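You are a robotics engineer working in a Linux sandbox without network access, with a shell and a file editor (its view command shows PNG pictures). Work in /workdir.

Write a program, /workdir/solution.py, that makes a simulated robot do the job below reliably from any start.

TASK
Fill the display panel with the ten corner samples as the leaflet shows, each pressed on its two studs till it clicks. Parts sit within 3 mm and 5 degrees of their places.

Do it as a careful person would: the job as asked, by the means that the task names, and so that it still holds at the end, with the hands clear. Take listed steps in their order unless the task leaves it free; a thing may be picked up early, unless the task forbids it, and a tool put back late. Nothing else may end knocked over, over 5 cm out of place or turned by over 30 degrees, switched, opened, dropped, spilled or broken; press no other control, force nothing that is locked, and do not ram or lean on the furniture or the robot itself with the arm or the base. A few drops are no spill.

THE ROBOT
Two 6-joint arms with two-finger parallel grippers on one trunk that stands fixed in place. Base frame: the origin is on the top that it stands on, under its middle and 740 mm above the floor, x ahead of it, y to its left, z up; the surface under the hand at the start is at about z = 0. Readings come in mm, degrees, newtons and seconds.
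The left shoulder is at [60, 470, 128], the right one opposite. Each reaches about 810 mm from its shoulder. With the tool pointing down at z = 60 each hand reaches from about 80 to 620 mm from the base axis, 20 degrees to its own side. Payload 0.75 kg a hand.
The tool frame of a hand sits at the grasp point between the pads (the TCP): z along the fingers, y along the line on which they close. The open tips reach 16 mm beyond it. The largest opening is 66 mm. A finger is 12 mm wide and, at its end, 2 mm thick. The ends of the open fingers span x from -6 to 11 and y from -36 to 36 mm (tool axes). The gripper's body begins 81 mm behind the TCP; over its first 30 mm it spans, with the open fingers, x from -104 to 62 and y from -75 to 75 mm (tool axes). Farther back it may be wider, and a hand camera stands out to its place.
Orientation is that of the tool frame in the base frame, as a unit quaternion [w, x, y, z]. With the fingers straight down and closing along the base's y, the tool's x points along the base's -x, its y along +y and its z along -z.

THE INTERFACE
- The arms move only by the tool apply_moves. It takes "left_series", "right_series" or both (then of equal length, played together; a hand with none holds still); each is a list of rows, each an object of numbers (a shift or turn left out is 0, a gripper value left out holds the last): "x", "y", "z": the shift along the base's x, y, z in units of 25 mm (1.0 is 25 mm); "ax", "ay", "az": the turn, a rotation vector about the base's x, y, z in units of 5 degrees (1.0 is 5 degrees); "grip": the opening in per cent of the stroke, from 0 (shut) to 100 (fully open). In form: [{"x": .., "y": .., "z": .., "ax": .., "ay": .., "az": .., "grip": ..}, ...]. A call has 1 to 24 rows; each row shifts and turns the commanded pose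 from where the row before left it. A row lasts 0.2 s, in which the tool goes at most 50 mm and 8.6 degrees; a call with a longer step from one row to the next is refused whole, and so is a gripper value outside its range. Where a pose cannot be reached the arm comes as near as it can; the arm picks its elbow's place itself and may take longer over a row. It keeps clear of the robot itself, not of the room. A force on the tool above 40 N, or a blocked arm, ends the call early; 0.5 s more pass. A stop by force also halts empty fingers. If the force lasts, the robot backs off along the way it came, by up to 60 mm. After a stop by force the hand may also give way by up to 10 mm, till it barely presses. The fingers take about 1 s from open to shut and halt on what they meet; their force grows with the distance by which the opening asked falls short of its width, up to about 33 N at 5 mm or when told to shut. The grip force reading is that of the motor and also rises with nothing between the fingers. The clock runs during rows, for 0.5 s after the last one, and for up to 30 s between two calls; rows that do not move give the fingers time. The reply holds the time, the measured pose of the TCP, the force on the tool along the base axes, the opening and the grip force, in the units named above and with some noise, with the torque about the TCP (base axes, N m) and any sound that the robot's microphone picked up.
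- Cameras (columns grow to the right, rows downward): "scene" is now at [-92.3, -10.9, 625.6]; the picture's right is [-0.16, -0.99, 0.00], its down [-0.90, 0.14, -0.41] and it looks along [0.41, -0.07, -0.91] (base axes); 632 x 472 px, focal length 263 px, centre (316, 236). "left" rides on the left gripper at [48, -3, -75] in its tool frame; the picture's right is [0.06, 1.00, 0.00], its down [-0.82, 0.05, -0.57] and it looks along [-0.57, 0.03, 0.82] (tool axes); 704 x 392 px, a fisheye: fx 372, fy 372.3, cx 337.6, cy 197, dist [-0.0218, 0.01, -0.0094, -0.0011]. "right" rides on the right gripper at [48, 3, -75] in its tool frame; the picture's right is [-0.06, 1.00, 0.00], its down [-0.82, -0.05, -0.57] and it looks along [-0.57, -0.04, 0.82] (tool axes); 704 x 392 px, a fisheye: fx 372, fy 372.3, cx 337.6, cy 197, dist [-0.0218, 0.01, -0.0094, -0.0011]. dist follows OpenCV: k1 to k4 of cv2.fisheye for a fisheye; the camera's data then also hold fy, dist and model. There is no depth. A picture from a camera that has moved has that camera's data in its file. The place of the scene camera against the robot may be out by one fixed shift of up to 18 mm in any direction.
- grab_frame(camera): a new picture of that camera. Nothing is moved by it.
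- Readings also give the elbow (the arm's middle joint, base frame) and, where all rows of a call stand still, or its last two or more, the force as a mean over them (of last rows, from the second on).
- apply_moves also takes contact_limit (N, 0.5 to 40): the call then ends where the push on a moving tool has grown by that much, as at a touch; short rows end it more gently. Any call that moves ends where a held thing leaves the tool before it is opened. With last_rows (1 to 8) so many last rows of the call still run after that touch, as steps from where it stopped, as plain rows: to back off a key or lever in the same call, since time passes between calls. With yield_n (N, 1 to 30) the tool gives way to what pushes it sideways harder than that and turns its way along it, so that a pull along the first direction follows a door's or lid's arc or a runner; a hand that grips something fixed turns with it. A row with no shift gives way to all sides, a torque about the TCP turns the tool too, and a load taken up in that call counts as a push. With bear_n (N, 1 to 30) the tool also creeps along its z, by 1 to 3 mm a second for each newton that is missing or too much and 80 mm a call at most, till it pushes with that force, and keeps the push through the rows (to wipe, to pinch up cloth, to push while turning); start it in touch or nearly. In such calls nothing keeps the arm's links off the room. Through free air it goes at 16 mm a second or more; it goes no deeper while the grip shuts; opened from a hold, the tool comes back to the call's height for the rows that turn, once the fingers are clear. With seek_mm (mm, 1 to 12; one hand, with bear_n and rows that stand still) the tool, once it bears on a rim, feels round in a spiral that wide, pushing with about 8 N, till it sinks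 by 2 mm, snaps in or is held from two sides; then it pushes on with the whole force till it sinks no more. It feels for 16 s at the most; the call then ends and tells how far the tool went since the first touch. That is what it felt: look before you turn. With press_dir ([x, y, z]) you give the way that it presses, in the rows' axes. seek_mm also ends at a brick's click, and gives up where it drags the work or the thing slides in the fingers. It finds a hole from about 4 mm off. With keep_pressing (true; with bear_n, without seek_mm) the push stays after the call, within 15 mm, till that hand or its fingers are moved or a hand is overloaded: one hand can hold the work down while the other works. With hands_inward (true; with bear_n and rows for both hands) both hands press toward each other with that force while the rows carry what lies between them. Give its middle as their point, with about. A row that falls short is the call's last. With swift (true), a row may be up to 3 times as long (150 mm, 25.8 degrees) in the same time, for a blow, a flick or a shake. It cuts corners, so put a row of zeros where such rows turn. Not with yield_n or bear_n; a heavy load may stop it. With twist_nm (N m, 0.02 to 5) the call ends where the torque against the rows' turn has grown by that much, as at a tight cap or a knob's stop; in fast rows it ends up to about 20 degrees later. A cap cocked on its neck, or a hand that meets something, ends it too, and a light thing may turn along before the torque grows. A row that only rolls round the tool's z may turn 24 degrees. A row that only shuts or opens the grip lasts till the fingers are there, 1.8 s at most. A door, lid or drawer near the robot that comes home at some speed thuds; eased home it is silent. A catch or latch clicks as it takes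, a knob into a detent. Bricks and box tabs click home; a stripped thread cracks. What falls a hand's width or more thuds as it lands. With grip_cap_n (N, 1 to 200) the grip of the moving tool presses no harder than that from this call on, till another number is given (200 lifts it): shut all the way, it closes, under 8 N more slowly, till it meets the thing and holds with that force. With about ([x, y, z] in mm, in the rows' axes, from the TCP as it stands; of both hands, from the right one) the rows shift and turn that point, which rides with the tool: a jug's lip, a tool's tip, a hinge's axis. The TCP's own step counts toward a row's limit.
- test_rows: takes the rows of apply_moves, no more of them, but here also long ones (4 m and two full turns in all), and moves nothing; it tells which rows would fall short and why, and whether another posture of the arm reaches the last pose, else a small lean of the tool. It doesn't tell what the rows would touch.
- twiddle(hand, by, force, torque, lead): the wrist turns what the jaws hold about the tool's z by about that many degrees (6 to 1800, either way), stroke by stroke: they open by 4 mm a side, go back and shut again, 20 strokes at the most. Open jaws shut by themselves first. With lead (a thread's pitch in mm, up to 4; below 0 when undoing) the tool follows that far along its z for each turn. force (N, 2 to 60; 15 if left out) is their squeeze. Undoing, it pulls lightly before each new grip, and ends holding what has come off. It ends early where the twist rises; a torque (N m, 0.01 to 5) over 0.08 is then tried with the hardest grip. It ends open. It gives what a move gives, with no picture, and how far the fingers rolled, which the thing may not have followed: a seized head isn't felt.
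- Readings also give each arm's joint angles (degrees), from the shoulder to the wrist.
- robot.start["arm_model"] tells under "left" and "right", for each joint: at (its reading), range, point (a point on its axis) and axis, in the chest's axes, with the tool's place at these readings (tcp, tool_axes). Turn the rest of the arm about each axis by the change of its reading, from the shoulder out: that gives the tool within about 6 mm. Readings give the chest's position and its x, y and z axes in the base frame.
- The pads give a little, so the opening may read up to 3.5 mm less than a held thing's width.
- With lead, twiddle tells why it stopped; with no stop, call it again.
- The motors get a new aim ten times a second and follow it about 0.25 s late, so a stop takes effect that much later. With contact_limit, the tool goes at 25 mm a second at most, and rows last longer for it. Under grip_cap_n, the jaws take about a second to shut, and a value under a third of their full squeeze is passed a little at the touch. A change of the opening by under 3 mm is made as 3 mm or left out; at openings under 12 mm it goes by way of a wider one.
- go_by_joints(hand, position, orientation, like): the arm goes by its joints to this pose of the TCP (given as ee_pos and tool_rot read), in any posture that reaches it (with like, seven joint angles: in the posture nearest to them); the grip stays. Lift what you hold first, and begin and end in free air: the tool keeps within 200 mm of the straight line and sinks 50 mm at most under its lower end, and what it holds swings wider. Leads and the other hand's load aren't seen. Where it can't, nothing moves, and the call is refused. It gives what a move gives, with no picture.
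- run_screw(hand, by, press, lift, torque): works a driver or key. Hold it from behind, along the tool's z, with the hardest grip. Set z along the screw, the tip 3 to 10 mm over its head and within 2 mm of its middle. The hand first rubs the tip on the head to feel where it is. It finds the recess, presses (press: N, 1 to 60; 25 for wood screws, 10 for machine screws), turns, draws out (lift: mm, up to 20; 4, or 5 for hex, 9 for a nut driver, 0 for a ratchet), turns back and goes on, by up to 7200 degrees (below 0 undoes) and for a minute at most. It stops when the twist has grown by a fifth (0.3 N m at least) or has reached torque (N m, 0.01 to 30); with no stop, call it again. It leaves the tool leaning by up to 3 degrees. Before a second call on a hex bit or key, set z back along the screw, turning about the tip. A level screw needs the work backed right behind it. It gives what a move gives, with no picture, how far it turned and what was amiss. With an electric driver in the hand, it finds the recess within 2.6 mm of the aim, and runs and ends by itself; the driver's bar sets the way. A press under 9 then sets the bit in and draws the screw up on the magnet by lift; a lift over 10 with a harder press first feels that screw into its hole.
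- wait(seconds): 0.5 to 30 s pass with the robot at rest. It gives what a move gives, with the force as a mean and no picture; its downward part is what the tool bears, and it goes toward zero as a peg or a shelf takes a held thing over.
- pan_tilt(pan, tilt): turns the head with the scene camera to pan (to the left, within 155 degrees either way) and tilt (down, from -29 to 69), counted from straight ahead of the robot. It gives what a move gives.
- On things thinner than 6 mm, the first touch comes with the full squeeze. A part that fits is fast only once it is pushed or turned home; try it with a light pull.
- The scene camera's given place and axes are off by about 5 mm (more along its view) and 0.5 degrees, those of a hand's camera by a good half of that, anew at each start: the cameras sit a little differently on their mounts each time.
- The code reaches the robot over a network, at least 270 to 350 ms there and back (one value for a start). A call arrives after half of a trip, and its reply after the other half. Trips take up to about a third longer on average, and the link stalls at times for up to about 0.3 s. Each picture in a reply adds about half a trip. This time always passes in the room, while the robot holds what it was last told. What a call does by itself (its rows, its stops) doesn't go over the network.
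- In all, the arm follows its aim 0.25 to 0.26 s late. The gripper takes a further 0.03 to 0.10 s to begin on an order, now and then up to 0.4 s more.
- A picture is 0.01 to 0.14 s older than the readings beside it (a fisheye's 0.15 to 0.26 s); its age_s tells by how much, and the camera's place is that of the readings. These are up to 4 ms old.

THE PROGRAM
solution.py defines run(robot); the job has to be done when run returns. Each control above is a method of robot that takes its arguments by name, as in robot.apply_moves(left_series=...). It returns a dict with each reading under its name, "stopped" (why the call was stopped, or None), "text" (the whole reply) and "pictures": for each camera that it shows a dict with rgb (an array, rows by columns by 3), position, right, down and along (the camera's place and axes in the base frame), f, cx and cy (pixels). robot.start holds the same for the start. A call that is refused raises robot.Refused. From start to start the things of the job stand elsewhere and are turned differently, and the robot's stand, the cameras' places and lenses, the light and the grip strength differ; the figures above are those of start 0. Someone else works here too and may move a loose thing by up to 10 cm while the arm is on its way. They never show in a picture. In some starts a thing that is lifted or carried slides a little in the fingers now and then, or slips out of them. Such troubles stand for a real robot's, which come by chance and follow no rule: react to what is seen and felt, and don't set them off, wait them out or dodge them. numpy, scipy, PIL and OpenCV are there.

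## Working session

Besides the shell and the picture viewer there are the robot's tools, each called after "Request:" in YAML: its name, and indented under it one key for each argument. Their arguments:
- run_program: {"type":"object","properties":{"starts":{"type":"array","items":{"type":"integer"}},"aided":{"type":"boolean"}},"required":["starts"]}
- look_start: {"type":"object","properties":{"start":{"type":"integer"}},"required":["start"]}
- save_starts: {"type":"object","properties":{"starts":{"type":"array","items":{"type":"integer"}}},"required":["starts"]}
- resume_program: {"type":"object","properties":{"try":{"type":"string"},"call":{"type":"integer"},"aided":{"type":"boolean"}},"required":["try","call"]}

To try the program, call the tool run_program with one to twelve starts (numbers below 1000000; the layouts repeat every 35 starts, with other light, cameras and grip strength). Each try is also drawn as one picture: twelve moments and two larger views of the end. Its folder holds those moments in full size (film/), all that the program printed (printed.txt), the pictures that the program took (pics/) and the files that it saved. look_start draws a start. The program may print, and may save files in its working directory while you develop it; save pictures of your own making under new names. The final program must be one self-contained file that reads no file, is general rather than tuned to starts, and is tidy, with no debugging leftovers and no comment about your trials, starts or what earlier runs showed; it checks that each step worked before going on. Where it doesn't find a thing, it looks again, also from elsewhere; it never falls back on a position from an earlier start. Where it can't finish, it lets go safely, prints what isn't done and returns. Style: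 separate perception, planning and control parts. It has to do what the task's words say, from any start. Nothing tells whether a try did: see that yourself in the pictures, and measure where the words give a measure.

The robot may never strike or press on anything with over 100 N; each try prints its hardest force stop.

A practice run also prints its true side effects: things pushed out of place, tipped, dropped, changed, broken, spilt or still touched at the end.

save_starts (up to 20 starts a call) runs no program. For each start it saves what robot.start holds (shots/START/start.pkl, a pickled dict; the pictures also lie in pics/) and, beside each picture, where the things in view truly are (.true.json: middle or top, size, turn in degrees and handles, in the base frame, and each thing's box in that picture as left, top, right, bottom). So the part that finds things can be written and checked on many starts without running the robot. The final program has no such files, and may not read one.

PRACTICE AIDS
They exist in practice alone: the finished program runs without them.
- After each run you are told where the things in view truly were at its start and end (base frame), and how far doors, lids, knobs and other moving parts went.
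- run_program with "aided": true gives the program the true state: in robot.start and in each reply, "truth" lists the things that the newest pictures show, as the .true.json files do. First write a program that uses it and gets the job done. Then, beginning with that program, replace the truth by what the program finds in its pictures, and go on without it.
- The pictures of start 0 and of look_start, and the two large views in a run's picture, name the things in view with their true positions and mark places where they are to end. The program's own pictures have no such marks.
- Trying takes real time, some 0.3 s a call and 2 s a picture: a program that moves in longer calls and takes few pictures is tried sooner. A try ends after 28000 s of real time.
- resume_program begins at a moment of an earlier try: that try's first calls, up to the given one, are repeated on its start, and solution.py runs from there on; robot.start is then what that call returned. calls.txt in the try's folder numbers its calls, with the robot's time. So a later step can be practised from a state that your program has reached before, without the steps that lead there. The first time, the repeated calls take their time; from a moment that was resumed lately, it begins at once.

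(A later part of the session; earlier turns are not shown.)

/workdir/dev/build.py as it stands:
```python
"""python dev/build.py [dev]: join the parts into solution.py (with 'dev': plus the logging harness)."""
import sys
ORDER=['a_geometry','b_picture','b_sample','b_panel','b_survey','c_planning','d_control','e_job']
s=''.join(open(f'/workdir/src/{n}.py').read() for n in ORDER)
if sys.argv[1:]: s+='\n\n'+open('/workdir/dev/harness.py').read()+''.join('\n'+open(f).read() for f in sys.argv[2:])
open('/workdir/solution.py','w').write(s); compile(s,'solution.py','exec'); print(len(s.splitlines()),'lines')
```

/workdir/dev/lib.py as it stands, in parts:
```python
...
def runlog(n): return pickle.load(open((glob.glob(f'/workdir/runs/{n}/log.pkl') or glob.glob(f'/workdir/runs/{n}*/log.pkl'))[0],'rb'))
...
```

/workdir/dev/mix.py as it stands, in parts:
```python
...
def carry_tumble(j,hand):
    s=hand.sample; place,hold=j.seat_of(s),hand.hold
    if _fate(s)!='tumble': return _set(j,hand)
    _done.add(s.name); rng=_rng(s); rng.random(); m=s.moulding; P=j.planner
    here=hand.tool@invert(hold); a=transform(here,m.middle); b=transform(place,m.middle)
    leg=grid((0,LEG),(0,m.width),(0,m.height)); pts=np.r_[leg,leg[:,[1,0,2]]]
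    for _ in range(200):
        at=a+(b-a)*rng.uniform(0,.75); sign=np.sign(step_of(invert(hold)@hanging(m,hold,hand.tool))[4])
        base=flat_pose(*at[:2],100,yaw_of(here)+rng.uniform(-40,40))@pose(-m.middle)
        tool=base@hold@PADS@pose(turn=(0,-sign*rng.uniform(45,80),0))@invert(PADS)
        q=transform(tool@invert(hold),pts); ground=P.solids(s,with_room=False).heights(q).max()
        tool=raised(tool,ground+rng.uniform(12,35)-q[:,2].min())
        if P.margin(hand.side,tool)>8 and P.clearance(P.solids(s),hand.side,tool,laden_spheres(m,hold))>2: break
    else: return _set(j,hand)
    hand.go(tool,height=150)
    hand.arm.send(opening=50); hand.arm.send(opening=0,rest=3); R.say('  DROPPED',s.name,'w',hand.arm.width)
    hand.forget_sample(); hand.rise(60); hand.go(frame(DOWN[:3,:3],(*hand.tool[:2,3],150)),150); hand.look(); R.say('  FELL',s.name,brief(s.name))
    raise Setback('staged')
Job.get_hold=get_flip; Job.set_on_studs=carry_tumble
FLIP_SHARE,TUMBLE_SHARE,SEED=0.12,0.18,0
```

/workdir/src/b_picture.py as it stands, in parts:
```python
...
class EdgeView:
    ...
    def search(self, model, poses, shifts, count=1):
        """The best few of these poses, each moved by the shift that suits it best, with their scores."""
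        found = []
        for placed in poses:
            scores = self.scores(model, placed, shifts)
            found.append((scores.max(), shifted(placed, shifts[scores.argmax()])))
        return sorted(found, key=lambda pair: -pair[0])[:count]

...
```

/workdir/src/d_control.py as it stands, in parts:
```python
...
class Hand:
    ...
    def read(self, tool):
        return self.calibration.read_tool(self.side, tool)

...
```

```bash
cd /workdir && for s in 1 2 3 4; do echo "-- $s"; grep -E "STOOD|cannot|TIPPED|anywhere|SETBACK|stopped|==|HOLES|EXC" runs/040_start$s/trace.txt | cut -c1-190; done
```

```text
-- 1
 23    52 == blue right at [ 283.1 -422.7   18.3  120.3    0. ] hold [50.  10.5 21.5] lean 0 flipped False 
 38    82 == blue right at [ 285.8 -267.1   18.3  135.5    0. ] hold [50.  10.5 21.5] lean 0 flipped False 
 53   104 == blue right at [ 287.3 -268.8   18.3  134.9    0. ] hold [50.  10.5 21.5] lean 0 flipped False 
 68   126 == blue right at [ 286.6 -267.6   18.3  135.5    0. ] hold [50.  10.5 21.5] lean 0 flipped False 
 87   160   STOOD blue ([290.0, -259.0, 33.0], -123.0, 90, [-29.0, 96.0])
 87   160 SETBACK in mount staged
 89   160 == blue right at [ 301.3 -270.2   25.3 -125.7   15.7] hold [10.5 47.6 22.6] lean 20 flipped True 
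 93   188   anywhere 1 3.9 [ 284.5 -255.9   19.1  143.2    4.4]
 93   188   anywhere 2 61.9 [ 287.3 -259.2   35.5  154.3   88.8]
 95   224   TIPPED blue [ 258.2 -239.8   18.3  146.3    0. ] 0.0
 95   224 SETBACK in take it stood on edge
 98   230 == blue right at [ 258.2 -239.8   18.3  146.3    0. ] hold [50.  10.5 21.5] lean 0 flipped False 
100   238   HOLES False 0.76
113   275    ! apply_moves stopped in row 6 (right hand): it sank and bears again, or is held from two sides; the commanded pose is now t  
132   303 == gold left at [ 472.8  343.4   19.  -158.7    0. ] hold [49.7 11.5 22.4] lean 28 flipped True 
147   328    ! apply_moves stopped in row 3 (left hand): the force on the tool changed by as much as was asked; the commanded pose now li  
156   344   STOOD gold ([481.0, 282.0, 19.0], -177.0, 0, [9.0, 29.0])
156   344 SETBACK in mount staged
158   344 == gold left at [474.5 286.2  19.   45.3   0. ] hold [49.7 11.5 22.4] lean 28 flipped True 
160   352   HOLES False 0.8
176   390    ! apply_moves stopped in row 6 (left hand): it sank and bears again, or is held from two sides; the commanded pose is now th  
189   409 == silver right at [ 497.7 -399.    17.6 -173.7    0. ] hold [ 9.5 47.6 22.6] lean 20 flipped True 
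198   423   cannot stand silver
214   449 == black left at [458.4 211.2  18.  135.3   0. ] hold [ 9.  51.3 22.5] lean 15 flipped False 
240   486 == brown left at [247.  210.1  19.  129.3   0. ] hold [44.9 11.5 22.3] lean 10 flipped True 
248   500   cannot stand brown
    if s.name=='red': raise SystemError('enough')
-- 2
 23    52 == blue right at [ 249.  -384.4   18.3   84.2    0. ] hold [10.5 42.  21.5] lean 0 flipped True 
 46    92 == gold left at [ 462.6  319.4   19.  -128.8    0. ] hold [49.7 11.5 22.4] lean 28 flipped True 
 73   135 == silver right at [ 512.8 -397.4   17.6   36.2    0. ] hold [48.   9.5 21.5] lean 0 flipped False 
 93   174   STOOD silver ([451.0, -368.0, 18.0], 99.0, 180, [9.0, 26.0])
 93   174 SETBACK in mount staged
 95   174 == silver right at [ 232.6 -175.6   24.   -89.8   14.8] hold [34.   9.5 21.5] lean 0 flipped False 
 99   198   anywhere 1 15.1 [ 229.8 -146.7   33.3  -89.4    5. ]
 99   198   anywhere 2 3.2 [ 232.5 -135.3   46.8   46.    90.9]
 99   198   HOLES False 0.6
103   234 SETBACK in take the fingers missed it
109   242 == silver right at [ 456.1 -362.    17.6   53.3    0. ] hold [52.3  9.5 22.5] lean 15 flipped False 
111   249   HOLES True 0.51
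112   249 == silver right at [ 436.6 -392.    27.8   54.2   34.2] hold [ 9.5 47.6 22.6] lean 20 flipped True UPSIDE
116   279   anywhere 1 41.9 [ 448.1 -368.2   18.7  143.9    0.4]
116   279   anywhere 2 18.0 [ 456.6 -356.3   52.    58.5   87.8]
116   279   HOLES True 0.78
117   279 == silver right at [ 448.2 -368.1   24.3  143.8    0.4] hold [47.6  9.5 22.6] lean 20 flipped True UPSIDE
119   308   HOLES True 0.98
158   380 == black left at [466.4 211.4  18.  135.2   0. ] hold [44.9  9.  22.3] lean 10 flipped True 
189   426 == brown left at [254.  209.7  19.  129.2   0. ] hold [60.3 11.5 22.5] lean 15 flipped True 
207   458   STOOD brown ([242.0, 56.0, 50.0], -42.0, 90, [-13.0, 113.0])
207   458 SETBACK in mount staged
209   458 == brown left at [ 249.8   57.    35.  -170.8    0. ] hold [56.3 11.5 22.5] lean 15 flipped False 
214   483   anywhere 1 14.7 [284.8  32.1  15.5  48.5   5.3]
214   483   anywhere 2 64.6 [ 245.2   52.2   50.8 -135.6   89.9]
216   519   TIPPED brown [ 220.6   25.1   35.  -132.3    0. ] 0.0
216   519 SETBACK in take it stood on edge
220   526 == brown right at [ 220.6   25.1   35.  -132.3    0. ] hold [52.  11.5 21.5] lean 0 flipped False 
223   538   HOLES False 0.75
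    if s.name=='red': raise SystemError('enough')
-- 3
 23    54 == blue right at [ 257.7 -379.9   18.3 -143.2    0. ] hold [10.5 47.6 22.6] lean 20 flipped True 
 35    82    ! apply_moves stopped in row 4 (right hand): the force on the tool changed by as much as was asked; the commanded pose now l  
 44    98   STOOD blue ([243.0, -324.0, 33.0], 82.0, 90, [-29.0, 96.0])
 44    98 SETBACK in mount staged
 46    98 == blue right at [ 279.2 -332.6   18.3 -110.2    0. ] hold [10.5 47.6 22.6] lean 20 flipped True 
 51   130   anywhere 1 22.9 [ 260.7 -373.2   38.    84.1   21.7]
 51   130   anywhere 2 61.3 [ 256.  -324.    34.2  -96.8   89.9]
 53   167   TIPPED blue [ 291.  -328.1   18.3  -96.8    0. ] 0.0
 53   167 SETBACK in take it stood on edge
 57   174 == blue right at [ 291.  -328.1   18.3  -96.8    0. ] hold [10.5 43.7 22.4] lean 28 flipped False 
 59   180   HOLES False 0.82
 78   228    ! apply_moves stopped in row 6 (right hand): it sank and bears again, or is held from two sides; the commanded pose is now t  
 91   249 == gold left at [441.2 370.6  19.   60.8   0. ] hold [42.  11.5 21.5] lean 0 flipped True 
100   264   cannot stand gold
119   295 == silver right at [ 462.1 -448.7   16.1  -83.2    8.5] hold [34.   9.5 21.5] lean 0 flipped False 
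127   307   cannot stand silver
145   342 == black left at [468.3 213.   18.  135.8   0. ] hold [44.9  9.  22.3] lean 10 flipped True 
173   380 == brown left at [232.5 204.1  19.  -29.2   0. ] hold [56.3 11.5 22.5] lean 15 flipped False 
    if s.name=='red': raise SystemError('enough')
-- 4
 28    54 == blue right at [ 192.3 -367.    18.3  -54.3    0. ] hold [10.5 54.3 22.5] lean 15 flipped False 
 44    88 == blue right at [ 422.8 -233.5   18.3  134.9    0. ] hold [50.  10.5 21.5] lean 0 flipped False 
 61   132    ! apply_moves stopped in row 6 (right hand): it sank and bears again, or is held from two sides; the commanded pose is now t  
 73   153 == gold left at [ 468.2  352.7   19.  -120.3    0. ] hold [49.7 11.5 22.4] lean 28 flipped True 
 98   194 == silver right at [ 425.5 -445.9   16.1  104.7    8.5] hold [48.   9.5 21.5] lean 0 flipped False 
102   201   anywhere 1 -inf False
102   201 SETBACK in take it isn't where it was seen
105   212 == silver right at [ 396.2 -540.3    8.6  110.7    0. ] hold [47.6  9.5 22.6] lean 20 flipped True 
107   218   HOLES False 0.63
133   266 == black left at [458.6 210.7  18.  134.7   0. ] hold [44.9  9.  22.3] lean 10 flipped True 
141   277   cannot stand black
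158   300 == brown left at [ 170.5  195.9   16.7 -150.1    6.9] hold [56.3 11.5 22.5] lean 15 flipped False 
169   324    ! apply_moves stopped in row 5 (left hand): the force on the tool changed by as much as was asked; the commanded pose now li  
177   338   STOOD brown ([267.0, -6.0, 37.0], 44.0, 4, [22.0, 51.0])
177   338 SETBACK in mount staged
179   338 == brown right at [266.2  -8.6  35.  -90.3   0. ] hold [52.  11.5 21.5] lean 0 flipped False 
182   348   HOLES False 0.86
    if s.name=='red': raise SystemError('enough')
```

```bash
cd /workdir && sed -i 's/FLIP_SHARE,TUMBLE_SHARE,SEED=0.12,0.18,0/FLIP_SHARE,TUMBLE_SHARE,SEED=0.06,0.3,1/; s/rng.uniform(45,80)/rng.uniform(55,88)/' dev/mix.py && python dev/build.py dev dev/mix.py
```

```text
2382 lines
```

Request:
run_program:
  starts: [5,10,15,19,22,26,30,33]
  aided: true

```text
start 5: the program ran to its end; ended at 781 s after 385 calls; force stops 0; side effects: none; picture: runs/041_start5/film.png
truly, at the start (base frame, mm): gold corner sample middle [417.0, 345.0, 19.0], turned -78.0 degrees; black corner sample middle [464.0, 210.0, 18.0], turned -89.0 degrees; red corner sample middle [314.0, -291.0, 18.0], turned 101.0 degrees; white corner sample middle [358.0, 210.0, 18.0], turned -91.0 degrees; green corner sample middle [183.0, -228.0, 16.0], turned 111.0 degrees; blue corner sample middle [268.0, -442.0, 18.0], turned -132.0 degrees; silver corner sample middle [397.0, -443.0, 17.0], turned 111.0 degrees; brown corner sample middle [217.0, 192.0, 19.0], turned -30.0 degrees; pink corner sample middle [229.0, 368.0, 18.0], turned 118.0 degrees; orange corner sample middle [463.0, -240.0, 18.0], turned -76.0 degrees; display panel middle [357.0, -15.0, 20.0], turned -90.0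 degrees; sample job board middle [357.0, -15.0, 5.0], turned -90.0 degrees; leaflet middle [643.0, -22.0, 133.0], turned -91.0 degrees
truly, at the end (base frame, mm): gold corner sample middle [450.0, 49.0, 35.0], turned -90.0 degrees; black corner sample middle [401.0, 49.0, 34.0], turned -90.0 degrees; red corner sample middle [351.0, 49.0, 34.0], turned -90.0 degrees; white corner sample middle [300.0, 49.0, 34.0], turned -90.0 degrees; green corner sample middle [251.0, 49.0, 34.0], turned -90.0 degrees; blue corner sample middle [450.0, -79.0, 35.0], turned -90.0 degrees; silver corner sample middle [401.0, -79.0, 34.0], turned -90.0 degrees; brown corner sample middle [350.0, -79.0, 35.0], turned -90.0 degrees; pink corner sample middle [301.0, -79.0, 34.0], turned -90.0 degrees; orange corner sample middle [250.0, -79.0, 34.0], turned -90.0 degrees; yellow shirt middle [424.0, 509.0, 36.0], its own corners (two of the hem, then the upper outer ends) [[319.0, 494.0, 6.0], [408.0, 469.0, 6.0], [493.0, 448.0, 12.0], [353.0, 565.0, 5.0]], the middle of its top edge [525.0, 559.0, 12.0], 21% lying open; shirt tray middle [422.0, 505.0, 45.0], turned -90.0 degrees; display panel middle [357.0, -15.0, 20.0], turned -90.0 degrees; sample job board middle [357.0, -15.0, 5.0], turned -90.0 degrees
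The red sample: it isn't seen in the fingers.
The red sample: staged.
The pink sample: staged.
The orange sample: staged.
All ten samples have clicked onto the panel.

start 10: the program ran to its end; ended at 1044 s after 518 calls; force stops 0; side effects: none; picture: runs/041_start10/film.png
truly, at the start (base frame, mm): gold corner sample middle [354.0, 353.0, 19.0], turned 10.0 degrees; black corner sample middle [464.0, 210.0, 18.0], turned -89.0 degrees; red corner sample middle [358.0, -240.0, 18.0], turned -77.0 degrees; white corner sample middle [358.0, 210.0, 18.0], turned -91.0 degrees; green corner sample middle [213.0, -237.0, 18.0], turned 122.0 degrees; blue corner sample middle [295.0, -430.0, 19.0], turned -59.0 degrees; silver corner sample middle [427.0, -373.0, 18.0], turned 99.0 degrees; brown corner sample middle [252.0, 210.0, 19.0], turned -94.0 degrees; pink corner sample middle [229.0, 352.0, 18.0], turned 82.0 degrees; orange corner sample middle [463.0, -240.0, 18.0], turned -76.0 degrees; display panel middle [357.0, -15.0, 20.0], turned -90.0 degrees; sample job board middle [357.0, -15.0, 5.0], turned -90.0 degrees; leaflet middle [645.0, -21.0, 133.0], turned -90.0 degrees
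truly, at the end (base frame, mm): gold corner sample middle [449.0, 50.0, 35.0], turned -90.0 degrees; black corner sample middle [401.0, 50.0, 34.0], turned -90.0 degrees; red corner sample middle [350.0, 50.0, 34.0], turned -90.0 degrees; white corner sample middle [299.0, 50.0, 34.0], turned -90.0 degrees; green corner sample middle [250.0, 50.0, 34.0], turned -90.0 degrees; blue corner sample middle [449.0, -78.0, 35.0], turned -90.0 degrees; silver corner sample middle [400.0, -78.0, 34.0], turned -90.0 degrees; brown corner sample middle [349.0, -78.0, 35.0], turned -90.0 degrees; pink corner sample middle [300.0, -78.0, 34.0], turned -90.0 degrees; orange corner sample middle [249.0, -78.0, 34.0], turned -90.0 degrees; yellow shirt middle [424.0, 509.0, 36.0], its own corners (two of the hem, then the upper outer ends) [[319.0, 494.0, 6.0], [408.0, 469.0, 6.0], [493.0, 448.0, 12.0], [353.0, 565.0, 5.0]], the middle of its top edge [525.0, 559.0, 12.0], 21% lying open; shirt tray middle [422.0, 505.0, 45.0], turned -90.0 degrees; display panel middle [356.0, -14.0, 20.0], turned -90.0 degrees
The blue sample: staged.
The gold sample: staged.
The black sample: staged.
The pink sample: staged.
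The orange sample: staged.
All ten samples have clicked onto the panel.

start 15: the program ran to its end; ended at 752 s after 404 calls; force stops 0; side effects: none; picture: runs/041_start15/film.png
truly, at the start (base frame, mm): gold corner sample middle [486.0, 312.0, 19.0], turned -176.0 degrees; black corner sample middle [464.0, 160.0, 18.0], turned -89.0 degrees; red corner sample middle [358.0, -290.0, 18.0], turned -77.0 degrees; white corner sample middle [358.0, 160.0, 18.0], turned -91.0 degrees; green corner sample middle [253.0, -290.0, 18.0], turned -92.0 degrees; blue corner sample middle [274.0, -501.0, 17.0], turned -165.0 degrees; silver corner sample middle [464.0, -500.0, 17.0], turned 50.0 degrees; brown corner sample middle [203.0, 145.0, 19.0], turned 21.0 degrees; pink corner sample middle [252.0, 310.0, 18.0], turned -178.0 degrees; orange corner sample middle [463.0, -290.0, 18.0], turned -76.0 degrees; display panel middle [357.0, -65.0, 20.0], turned -90.0 degrees; sample job board middle [357.0, -65.0, 5.0], turned -90.0 degrees; leaflet middle [647.0, -51.0, 133.0], turned -90.0 degrees
truly, at the end (base frame, mm): gold corner sample middle [450.0, 0.0, 35.0], turned -90.0 degrees; black corner sample middle [402.0, 0.0, 34.0], turned -90.0 degrees; red corner sample middle [351.0, 0.0, 34.0], turned -90.0 degrees; white corner sample middle [300.0, 0.0, 34.0], turned -90.0 degrees; green corner sample middle [251.0, 0.0, 34.0], turned -90.0 degrees; blue corner sample middle [450.0, -128.0, 35.0], turned -91.0 degrees; silver corner sample middle [401.0, -128.0, 34.0], turned -90.0 degrees; brown corner sample middle [350.0, -128.0, 35.0], turned -90.0 degrees; pink corner sample middle [301.0, -128.0, 34.0], turned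 -89.0 degrees; orange corner sample middle [250.0, -128.0, 34.0], turned -90.0 degrees; yellow shirt middle [424.0, 459.0, 36.0], its own corners (two of the hem, then the upper outer ends) [[319.0, 444.0, 6.0], [408.0, 419.0, 6.0], [493.0, 398.0, 12.0], [353.0, 515.0, 5.0]], the middle of its top edge [525.0, 509.0, 12.0], 21% lying open; shirt tray middle [422.0, 455.0, 45.0], turned -90.0 degrees; display panel middle [357.0, -64.0, 20.0], turned -90.0 degrees; sample job board middle [357.0, -65.0, 5.0], turned -90.0 degrees
The black sample: staged.
The pink sample: staged.
All ten samples have clicked onto the panel.

start 19: the program ran to its end; ended at 767 s after 425 calls; force stops 1, the hardest at 40 N; side effects: none; picture: runs/041_start19/film.png
truly, at the start (base frame, mm): gold corner sample middle [429.0, 330.0, 19.0], turned -158.0 degrees; black corner sample middle [464.0, 210.0, 18.0], turned -89.0 degrees; red corner sample middle [358.0, -240.0, 18.0], turned -77.0 degrees; white corner sample middle [358.0, 210.0, 18.0], turned -91.0 degrees; green corner sample middle [207.0, -237.0, 18.0], turned -19.0 degrees; blue corner sample middle [219.0, -438.0, 19.0], turned -68.0 degrees; silver corner sample middle [445.0, -410.0, 18.0], turned -27.0 degrees; brown corner sample middle [80.0, 137.0, 10.0], turned -146.0 degrees; pink corner sample middle [247.0, 324.0, 18.0], turned -91.0 degrees; orange corner sample middle [506.0, -289.0, 18.0], turned -174.0 degrees; display panel middle [357.0, -15.0, 20.0], turned -90.0 degrees; sample job board middle [357.0, -15.0, 5.0], turned -90.0 degrees; leaflet middle [641.0, -13.0, 133.0], turned -90.0 degrees
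truly, at the end (base frame, mm): gold corner sample middle [441.0, 61.0, 35.0], turned -88.0 degrees; black corner sample middle [393.0, 59.0, 34.0], turned -89.0 degrees; red corner sample middle [342.0, 57.0, 34.0], turned -88.0 degrees; white corner sample middle [292.0, 56.0, 34.0], turned -88.0 degrees; green corner sample middle [242.0, 54.0, 34.0], turned -88.0 degrees; blue corner sample middle [446.0, -67.0, 35.0], turned -88.0 degrees; silver corner sample middle [397.0, -69.0, 34.0], turned -88.0 degrees; brown corner sample middle [346.0, -71.0, 35.0], turned -88.0 degrees; pink corner sample middle [298.0, -72.0, 34.0], turned -88.0 degrees; orange corner sample middle [247.0, -74.0, 34.0], turned -88.0 degrees; yellow shirt middle [424.0, 509.0, 36.0], its own corners (two of the hem, then the upper outer ends) [[319.0, 494.0, 6.0], [407.0, 469.0, 6.0], [493.0, 448.0, 12.0], [353.0, 565.0, 5.0]], the middle of its top edge [525.0, 559.0, 12.0], 21% lying open; shirt tray middle [422.0, 505.0, 45.0], turned -90.0 degrees
The gold sample: staged.
The black sample: the left hand was stopped: stopped in row 2 (left hand): the force on the tool passed its limit at 40 N (the readings are from after the stop); the commanded pose is now the measured one.
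The brown sample: staged.
The green sample: staged.
All ten samples have clicked onto the panel.

start 22: the program ran to its end; ended at 527 s after 288 calls; force stops 0; side effects: none; picture: runs/041_start22/film.png
truly, at the start (base frame, mm): gold corner sample middle [401.0, 358.0, 19.0], turned -96.0 degrees; black corner sample middle [464.0, 210.0, 18.0], turned -89.0 degrees; red corner sample middle [358.0, -240.0, 18.0], turned -77.0 degrees; white corner sample middle [358.0, 210.0, 18.0], turned -91.0 degrees; green corner sample middle [254.0, -240.0, 18.0], turned -92.0 degrees; blue corner sample middle [296.0, -453.0, 17.0], turned -25.0 degrees; silver corner sample middle [499.0, -383.0, 18.0], turned -17.0 degrees; brown corner sample middle [252.0, 210.0, 19.0], turned -94.0 degrees; pink corner sample middle [289.0, 346.0, 18.0], turned -75.0 degrees; orange corner sample middle [463.0, -240.0, 18.0], turned -76.0 degrees; display panel middle [357.0, -15.0, 20.0], turned -90.0 degrees; sample job board middle [357.0, -15.0, 5.0], turned -90.0 degrees; leaflet middle [647.0, -1.0, 133.0], turned -90.0 degrees; yellow shirt middle [424.0, 509.0, 36.0], its own corners (two of the hem, then the upper outer ends) [[319.0, 494.0, 6.0], [407.0, 469.0, 6.0], [493.0, 448.0, 12.0], [353.0, 565.0, 5.0]], the middle of its top edge [525.0, 559.0, 12.0], 21% lying open; shirt tray middle [422.0, 505.0, 45.0], turned -90.0 degrees
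truly, at the end (base frame, mm): gold corner sample middle [449.0, 49.0, 35.0], turned -90.0 degrees; black corner sample middle [401.0, 49.0, 34.0], turned -90.0 degrees; red corner sample middle [350.0, 49.0, 34.0], turned -90.0 degrees; white corner sample middle [299.0, 49.0, 34.0], turned -90.0 degrees; green corner sample middle [250.0, 49.0, 34.0], turned -90.0 degrees; blue corner sample middle [450.0, -79.0, 35.0], turned -90.0 degrees; silver corner sample middle [401.0, -79.0, 34.0], turned -90.0 degrees; brown corner sample middle [349.0, -79.0, 35.0], turned -90.0 degrees; pink corner sample middle [301.0, -79.0, 34.0], turned -90.0 degrees; orange corner sample middle [250.0, -79.0, 34.0], turned -90.0 degrees; yellow shirt middle [424.0, 509.0, 36.0], its own corners (two of the hem, then the upper outer ends) [[319.0, 494.0, 6.0], [407.0, 469.0, 6.0], [493.0, 448.0, 12.0], [353.0, 565.0, 5.0]], the middle of its top edge [525.0, 559.0, 12.0], 21% lying open; shirt tray middle [422.0, 505.0, 45.0], turned -90.0 degrees; display panel middle [357.0, -15.0, 20.0], turned -90.0 degrees
All ten samples have clicked onto the panel.

start 26: the program ran to its end; ended at 734 s after 382 calls; force stops 0; side effects: none; picture: runs/041_start26/film.png
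truly, at the start (base frame, mm): gold corner sample middle [417.0, 345.0, 19.0], turned -78.0 degrees; black corner sample middle [464.0, 210.0, 18.0], turned -89.0 degrees; red corner sample middle [385.0, -435.0, 18.0], turned 103.0 degrees; white corner sample middle [513.0, 350.0, 18.0], turned -88.0 degrees; green corner sample middle [204.0, -235.0, 18.0], turned -117.0 degrees; blue corner sample middle [228.0, -442.0, 19.0], turned -155.0 degrees; silver corner sample middle [506.0, -383.0, 18.0], turned 175.0 degrees; brown corner sample middle [210.0, 209.0, 19.0], turned -79.0 degrees; pink corner sample middle [228.0, 367.0, 18.0], turned 49.0 degrees; orange corner sample middle [463.0, -240.0, 18.0], turned -76.0 degrees; display panel middle [357.0, -15.0, 20.0], turned -90.0 degrees; sample job board middle [357.0, -15.0, 5.0], turned -90.0 degrees; leaflet middle [636.0, -9.0, 133.0], turned -90.0 degrees
truly, at the end (base frame, mm): gold corner sample middle [449.0, 49.0, 35.0], turned -90.0 degrees; black corner sample middle [401.0, 49.0, 34.0], turned -90.0 degrees; red corner sample middle [350.0, 49.0, 34.0], turned -90.0 degrees; white corner sample middle [300.0, 49.0, 34.0], turned -90.0 degrees; green corner sample middle [250.0, 49.0, 34.0], turned -90.0 degrees; blue corner sample middle [450.0, -79.0, 35.0], turned -90.0 degrees; silver corner sample middle [401.0, -79.0, 34.0], turned -90.0 degrees; brown corner sample middle [349.0, -79.0, 35.0], turned -90.0 degrees; pink corner sample middle [301.0, -79.0, 34.0], turned -90.0 degrees; orange corner sample middle [250.0, -79.0, 34.0], turned -90.0 degrees; yellow shirt middle [424.0, 509.0, 36.0], its own corners (two of the hem, then the upper outer ends) [[319.0, 494.0, 6.0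], [408.0, 469.0, 6.0], [493.0, 448.0, 12.0], [353.0, 565.0, 5.0]], the middle of its top edge [525.0, 559.0, 12.0], 21% lying open; shirt tray middle [422.0, 505.0, 45.0], turned -90.0 degrees; display panel middle [357.0, -15.0, 20.0], turned -90.0 degrees
The silver sample: staged.
The black sample: staged.
The brown sample: staged.
The pink sample: staged.
All ten samples have clicked onto the panel.

start 30: the program ran to its end; ended at 955 s after 454 calls; force stops 0; side effects: none; picture: runs/041_start30/film.png
truly, at the start (base frame, mm): gold corner sample middle [492.0, 329.0, 19.0], turned -21.0 degrees; black corner sample middle [464.0, 210.0, 18.0], turned -89.0 degrees; red corner sample middle [319.0, -290.0, 18.0], turned 71.0 degrees; white corner sample middle [358.0, 210.0, 18.0], turned -91.0 degrees; green corner sample middle [61.0, -189.0, 9.0], turned 165.0 degrees; blue corner sample middle [299.0, -432.0, 19.0], turned -109.0 degrees; silver corner sample middle [447.0, -358.0, 18.0], turned -174.0 degrees; brown corner sample middle [172.0, 174.0, 17.0], turned -174.0 degrees; pink corner sample middle [208.0, 384.0, 18.0], turned 107.0 degrees; orange corner sample middle [463.0, -240.0, 18.0], turned -76.0 degrees; display panel middle [357.0, -15.0, 20.0], turned -90.0 degrees; sample job board middle [357.0, -15.0, 5.0], turned -90.0 degrees; leaflet middle [647.0, -1.0, 133.0], turned -90.0 degrees
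truly, at the end (base frame, mm): gold corner sample middle [449.0, 51.0, 35.0], turned -90.0 degrees; black corner sample middle [401.0, 51.0, 34.0], turned -90.0 degrees; red corner sample middle [350.0, 51.0, 34.0], turned -90.0 degrees; white corner sample middle [299.0, 51.0, 34.0], turned -90.0 degrees; green corner sample middle [250.0, 51.0, 34.0], turned -90.0 degrees; blue corner sample middle [450.0, -77.0, 35.0], turned -90.0 degrees; silver corner sample middle [400.0, -77.0, 34.0], turned -90.0 degrees; brown corner sample middle [349.0, -77.0, 35.0], turned -90.0 degrees; pink corner sample middle [301.0, -77.0, 34.0], turned -90.0 degrees; orange corner sample middle [250.0, -77.0, 34.0], turned -90.0 degrees; yellow shirt middle [424.0, 509.0, 36.0], its own corners (two of the hem, then the upper outer ends) [[319.0, 494.0, 6.0], [407.0, 469.0, 6.0], [493.0, 448.0, 12.0], [353.0, 565.0, 5.0]], the middle of its top edge [525.0, 559.0, 12.0], 21% lying open; shirt tray middle [422.0, 505.0, 45.0], turned -90.0 degrees; display panel middle [357.0, -13.0, 20.0], turned -90.0 degrees; sample job board middle [357.0, -14.0, 5.0], turned -90.0 degrees
The blue sample: staged.
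The gold sample: staged.
The gold sample: no grasp reaches it.
The black sample: staged.
The pink sample: staged.
All ten samples have clicked onto the panel.

start 33: the program ran to its end; ended at 908 s after 456 calls; force stops 0; side effects: none; picture: runs/041_start33/film.png
truly, at the start (base frame, mm): gold corner sample middle [483.0, 373.0, 19.0], turned 8.0 degrees; black corner sample middle [464.0, 210.0, 18.0], turned -89.0 degrees; red corner sample middle [358.0, -240.0, 18.0], turned -77.0 degrees; white corner sample middle [358.0, 210.0, 18.0], turned -91.0 degrees; green corner sample middle [165.0, -243.0, 14.0], turned -95.0 degrees; blue corner sample middle [205.0, -384.0, 19.0], turned 134.0 degrees; silver corner sample middle [470.0, -440.0, 18.0], turned -177.0 degrees; brown corner sample middle [189.0, 202.0, 19.0], turned -142.0 degrees; pink corner sample middle [261.0, 348.0, 18.0], turned -44.0 degrees; orange corner sample middle [343.0, -452.0, 17.0], turned -55.0 degrees; display panel middle [357.0, -15.0, 20.0], turned -90.0 degrees; sample job board middle [357.0, -15.0, 5.0], turned -90.0 degrees; leaflet middle [637.0, -52.0, 133.0], turned -91.0 degrees
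truly, at the end (base frame, mm): gold corner sample middle [448.0, 49.0, 35.0], turned -90.0 degrees; black corner sample middle [399.0, 49.0, 34.0], turned -90.0 degrees; red corner sample middle [349.0, 49.0, 34.0], turned -90.0 degrees; white corner sample middle [298.0, 49.0, 34.0], turned -90.0 degrees; green corner sample middle [249.0, 49.0, 34.0], turned -90.0 degrees; blue corner sample middle [448.0, -79.0, 35.0], turned -90.0 degrees; silver corner sample middle [399.0, -79.0, 34.0], turned -90.0 degrees; brown corner sample middle [347.0, -79.0, 35.0], turned -90.0 degrees; pink corner sample middle [299.0, -79.0, 34.0], turned -90.0 degrees; orange corner sample middle [248.0, -79.0, 34.0], turned -90.0 degrees; yellow shirt middle [424.0, 509.0, 36.0], its own corners (two of the hem, then the upper outer ends) [[319.0, 494.0, 6.0], [407.0, 469.0, 6.0], [493.0, 448.0, 12.0], [353.0, 565.0, 5.0]], the middle of its top edge [525.0, 559.0, 12.0], 21% lying open; shirt tray middle [422.0, 505.0, 45.0], turned -90.0 degrees; display panel middle [355.0, -15.0, 20.0], turned -90.0 degrees; sample job board middle [357.0, -15.0, 5.0], turned -90.0 degrees
The blue sample: staged.
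The gold sample: staged.
The silver sample: staged.
The black sample: it has swung in the fingers.
The green sample: staged.
All ten samples have clicked onto the panel.
```

```bash
cd /workdir; awk '/== black/{p=1} /== brown/{p=0} p' runs/041_start19/trace.txt | cut -c1-230; grep -h -E "FELL" runs/041_*/trace.txt | awk '{print $4, $(NF-2)}' | tr '\n' ';'; grep -B3 -A12 "seen in the fingers" runs/041_start5/trace.txt | cut -c1-200
```

```text
151   272 == black left at [459.5 152.   18.    0.6   0. ] hold [ 9.  33.  21.5] lean 0 flipped False 
153   277   lying black False 0.44 92 moved [ 5.8 -5.9 -1.5 -1.7  0.  -1. ] z,tilt [7.5 1.7] ([463.0, 210.0, 18.0], -88.0, 0, [9.0, 27.0])
153   277   evidence black -inf
155   279   lying black True 0.67 139 moved [ 6.6 -6.2 -2.2 -2.4 -0.7 -0.2] z,tilt [6.8 2.5] ([463.0, 210.0, 18.0], -88.0, 0, [9.0, 27.0])
155   279   evidence black -8.7
155   279   anywhere 1 63.0 [470.9 212.8  18.5 137.1   0. ]
155   279   lying black True 0.75 229 moved [-0.  0.  0.  0.  0. -0.] z,tilt [9.6 0. ] ([463.0, 210.0, 18.0], -88.0, 0, [9.0, 27.0])
156   279 == black left at [470.9 212.8  18.6 137.1   0. ] hold [44.9  9.  22.3] lean 10 flipped True 
159   291   lying black True 0.92 164 moved [ 0.8  0.1  2.2 -0.2  0.2 -0. ] z,tilt [11.8  0.3] ([463.0, 210.0, 18.0], -88.0, 0, [9.0, 27.0])
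165   298   took gap [40.7  9.5  6. ] w 17.2
167   301   holes [ 0.   2.  39.6  0.3  2.3 40. ] (153, 0.96) F [-3.7  4.1 -0.8]
171   306   holes [-0.1 -0.7  9.3 -0.3 -0.9  9. ] (91, 0.91) F [ 2.8 -3.  -0.9]
177   314   holes [ 0.7  0.   1.3  0.6 -0.1  1.5] (86, 0.91) F [ 3.5 -4.   7.6]
185   325    ! apply_moves stopped in row 2 (left hand): the force on the tool passed its limit at 40 N (the readings are from after the  snap 
185   325 SETBACK in press the left hand was stopped: stopped in row 2 (left hand): the force on the tool passed its limit at 40 N (the readings are from after the stop); the co
191   334    ! apply_moves  pop 
194   338   held True 0.93 81 slid [-3.4 -0.4 -2.  -1.1  2.5  0.4]
194   338   holes [ 0.1  1.  40.5  0.4  1.2 38.6] (135, 0.95) F [-3.   3.6 -0.4]
198   343   holes [ 1.6 -0.6  7.3  1.5 -0.6  6.8] (82, 0.9) F [ 3.2 -4.2 -0.8]
202   348   holes [0.3 2.2 5.5 0.5 2.5 6. ] (84, 0.92) F [-2.6  3.2 14.6]
203   362    ! apply_moves stopped in row 6 (left hand): it sank and bears again, or is held from two sides; the commanded pose is now th  
203   362   seek F [-1.5  1.1  9.5] False
204   362   holes [-0.2 -0.4  1.   0.4  0.2  1.8] (76, 0.84) F [-1.5  1.1  9.5]
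209   369    ! apply_moves  snap 
209   369   press left in grip True [ 1.8 -3.3 21.5] w 17.6
213   373   done black [362.8  -5.1   2.5] ([393.0, 59.0, 34.0], -89.0, 0, [25.0, 43.0]) ([351.0, -6.0, 20.0], -88.0, 0, [9.0, 31.0]) real 641
black 0,;pink 15,;orange 180,;gold 20,;brown 30,;green 25,;silver 23,;black 13,;brown 7,;pink 21,;blue 180,;gold 19,;black 24,;pink 0,;blue 7,;gold 0,;silver 0,;red 0,;pink 27,;orange 21,;161   304 == red right at [ 319.3 -294.1   18.   -29.6    0. ] hold [10.  37.9 22.3] lean 10 flipped False 
164   309   lying red True 0.95 148 moved [-4.4  1.9  1.2 -0.9  1.1 -4.1] z,tilt [10.2  1.5] ([314.0, -291.0, 18.0], 101.0, 0, [9.0, 27.0])
170   317   held False 0.76 105 slid [  7.9  -0.1  14.6  -2.3 -34.9  -1.4]
175   326 SETBACK in take it isn't seen in the fingers
177   329 survey [] [356.1 -14.5   0.2]
178   329 == red right at [ 319.3 -294.1   18.   -29.6    0. ] hold [10.  44.9 22.3] lean 10 flipped True 
181   339   lying red True 0.89 144 moved [-4.6  4.1  0.2  0.8  0.8 -3.1] z,tilt [9.2 1.1] ([314.0, -290.0, 18.0], 102.0, 0, [9.0, 27.0])
181   339   tumbled red True 0.89 144 at [ 317.3 -288.3   18.2  -32.7    1.1] ([314.0, -290.0, 18.0], 102.0, 0, [9.0, 27.0])
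181   339   lying red True 0.64 152 moved [-3.9  8.3 -1.1 -1.3 -0.6 -2.7] z,tilt [7.9 1.4] ([314.0, -290.0, 18.0], 102.0, 0, [9.0, 27.0])
181   339   tumbled red True 0.68 152 at [ 316.8 -289.    13.4  -32.8    3.5] ([314.0, -290.0, 18.0], 102.0, 0, [9.0, 27.0])
181   339   HOLES False 0.6
187   360   took gap [ 9.6 44.2  5.7] w 19.1
191   375   DROPPED red w 0.0
195   385   FELL red ([344.0, -76.0, 54.0], 86.0, 0, [45.0, 63.0])
195   385 SETBACK in mount staged
197   390 survey [] [356.1 -14.5   0.2]
```

```bash
cd /workdir && cat > tmp/h3.py <<'E'
exec(open('dev/lib.py').read())
L=runlog('041_start19')
for i in range(172,193):
    n,k,r=L[i]
    if 'left_ee_pos' in r: print(i,n,len(k.get('left_series',[])),r['left_ee_pos'],r['left_contact_force'],r['left_width'],r.get('heard'),(r.get('stopped') or '')[:40])
E
python tmp/h3.py; grep -h "  press " runs/0{34,37,40,41}_*/trace.txt | sed 's/\[ */[/' | python3 -c "
import sys,re,numpy as np
R=[]
for l in sys.stdin:
    m=re.search(r'press (\w+) (in grip|tips) (\w+) \[(.*)\]',l); f=[float(x) for x in m.group(4).split()]; R.append((m.group(2),m.group(3),f[2],np.linalg.norm(f)))
for k in ('in grip','tips'):
  for c in ('True','False'):
    a=np.array([r[2:] for r in R if r[0]==k and r[1]==c]); print(k,c,len(a),len(a) and np.percentile(a,[5,50,90,100],axis=0).T.round(1).tolist())
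"
```

```text
172 apply_moves 2 [400.7, 77.9, 48.8] [4.5, -4.6, -1.3] 17.2 None 
173 apply_moves 2 [400.1, 78.0, 50.6] [1.6, -3.0, -3.2] 17.2 None 
174 apply_moves 2 [400.1, 77.9, 51.1] [-0.3, 0.9, -1.7] 17.2 None 
175 apply_moves 7 [400.3, 77.3, 47.4] [0.8, -1.3, 2.9] 17.2 None 
176 apply_moves 3 [400.7, 77.8, 45.4] [3.5, -4.0, 7.6] 17.2 None 
178 apply_moves 2 [400.7, 77.9, 45.3] [3.8, -4.4, 9.9] 17.2 None 
179 apply_moves 2 [400.6, 78.0, 45.0] [1.3, -1.1, 11.6] 17.2 None 
180 apply_moves 2 [400.6, 78.1, 45.0] [4.5, -5.5, 15.9] 17.2 None 
181 apply_moves 2 [400.6, 78.3, 44.9] [4.0, -4.3, 20.6] 17.2 None 
182 apply_moves 2 [400.4, 78.3, 44.6] [5.2, -5.4, 24.1] 17.2 None 
183 apply_moves 2 [400.4, 78.4, 44.5] [6.1, -6.3, 26.6] 17.2 None 
184 apply_moves 2 [399.9, 78.6, 43.3] [5.4, -7.3, 26.0] 17.6 None 
185 apply_moves 2 [399.3, 78.7, 39.4] [-0.1, -0.7, 2.6] 17.2 snap stopped in row 2 (left hand): the force 
186 go_by_joints 0 [399.3, 78.6, 39.5] [-1.7, 1.6, -1.1] 17.2 None 
187 apply_moves 2 [399.3, 78.6, 39.4] [2.5, -1.6, -1.2] 17.2 None 
188 apply_moves 3 [395.1, 80.5, 54.1] [2.5, -3.9, -12.5] 17.6 None 
189 apply_moves 2 [392.8, 81.9, 62.1] [3.2, -4.7, -12.3] 17.6 None 
190 apply_moves 2 [392.3, 82.9, 68.9] [2.6, -3.8, -12.4] 17.9 None 
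191 apply_moves 10 [365.8, 268.1, 94.3] [1.6, -0.3, 0.1] 17.6 pop 
in grip True 158 [[17.7, 22.0, 25.1, 31.2], [18.1, 22.8, 25.6, 32.4]]
in grip False 5 [[12.2, 20.0, 30.4, 30.9], [12.4, 20.9, 31.6, 32.8]]
tips True 3 [[22.2, 25.7, 26.9, 27.2], [22.7, 26.1, 27.0, 27.2]]
tips False 0 0
```

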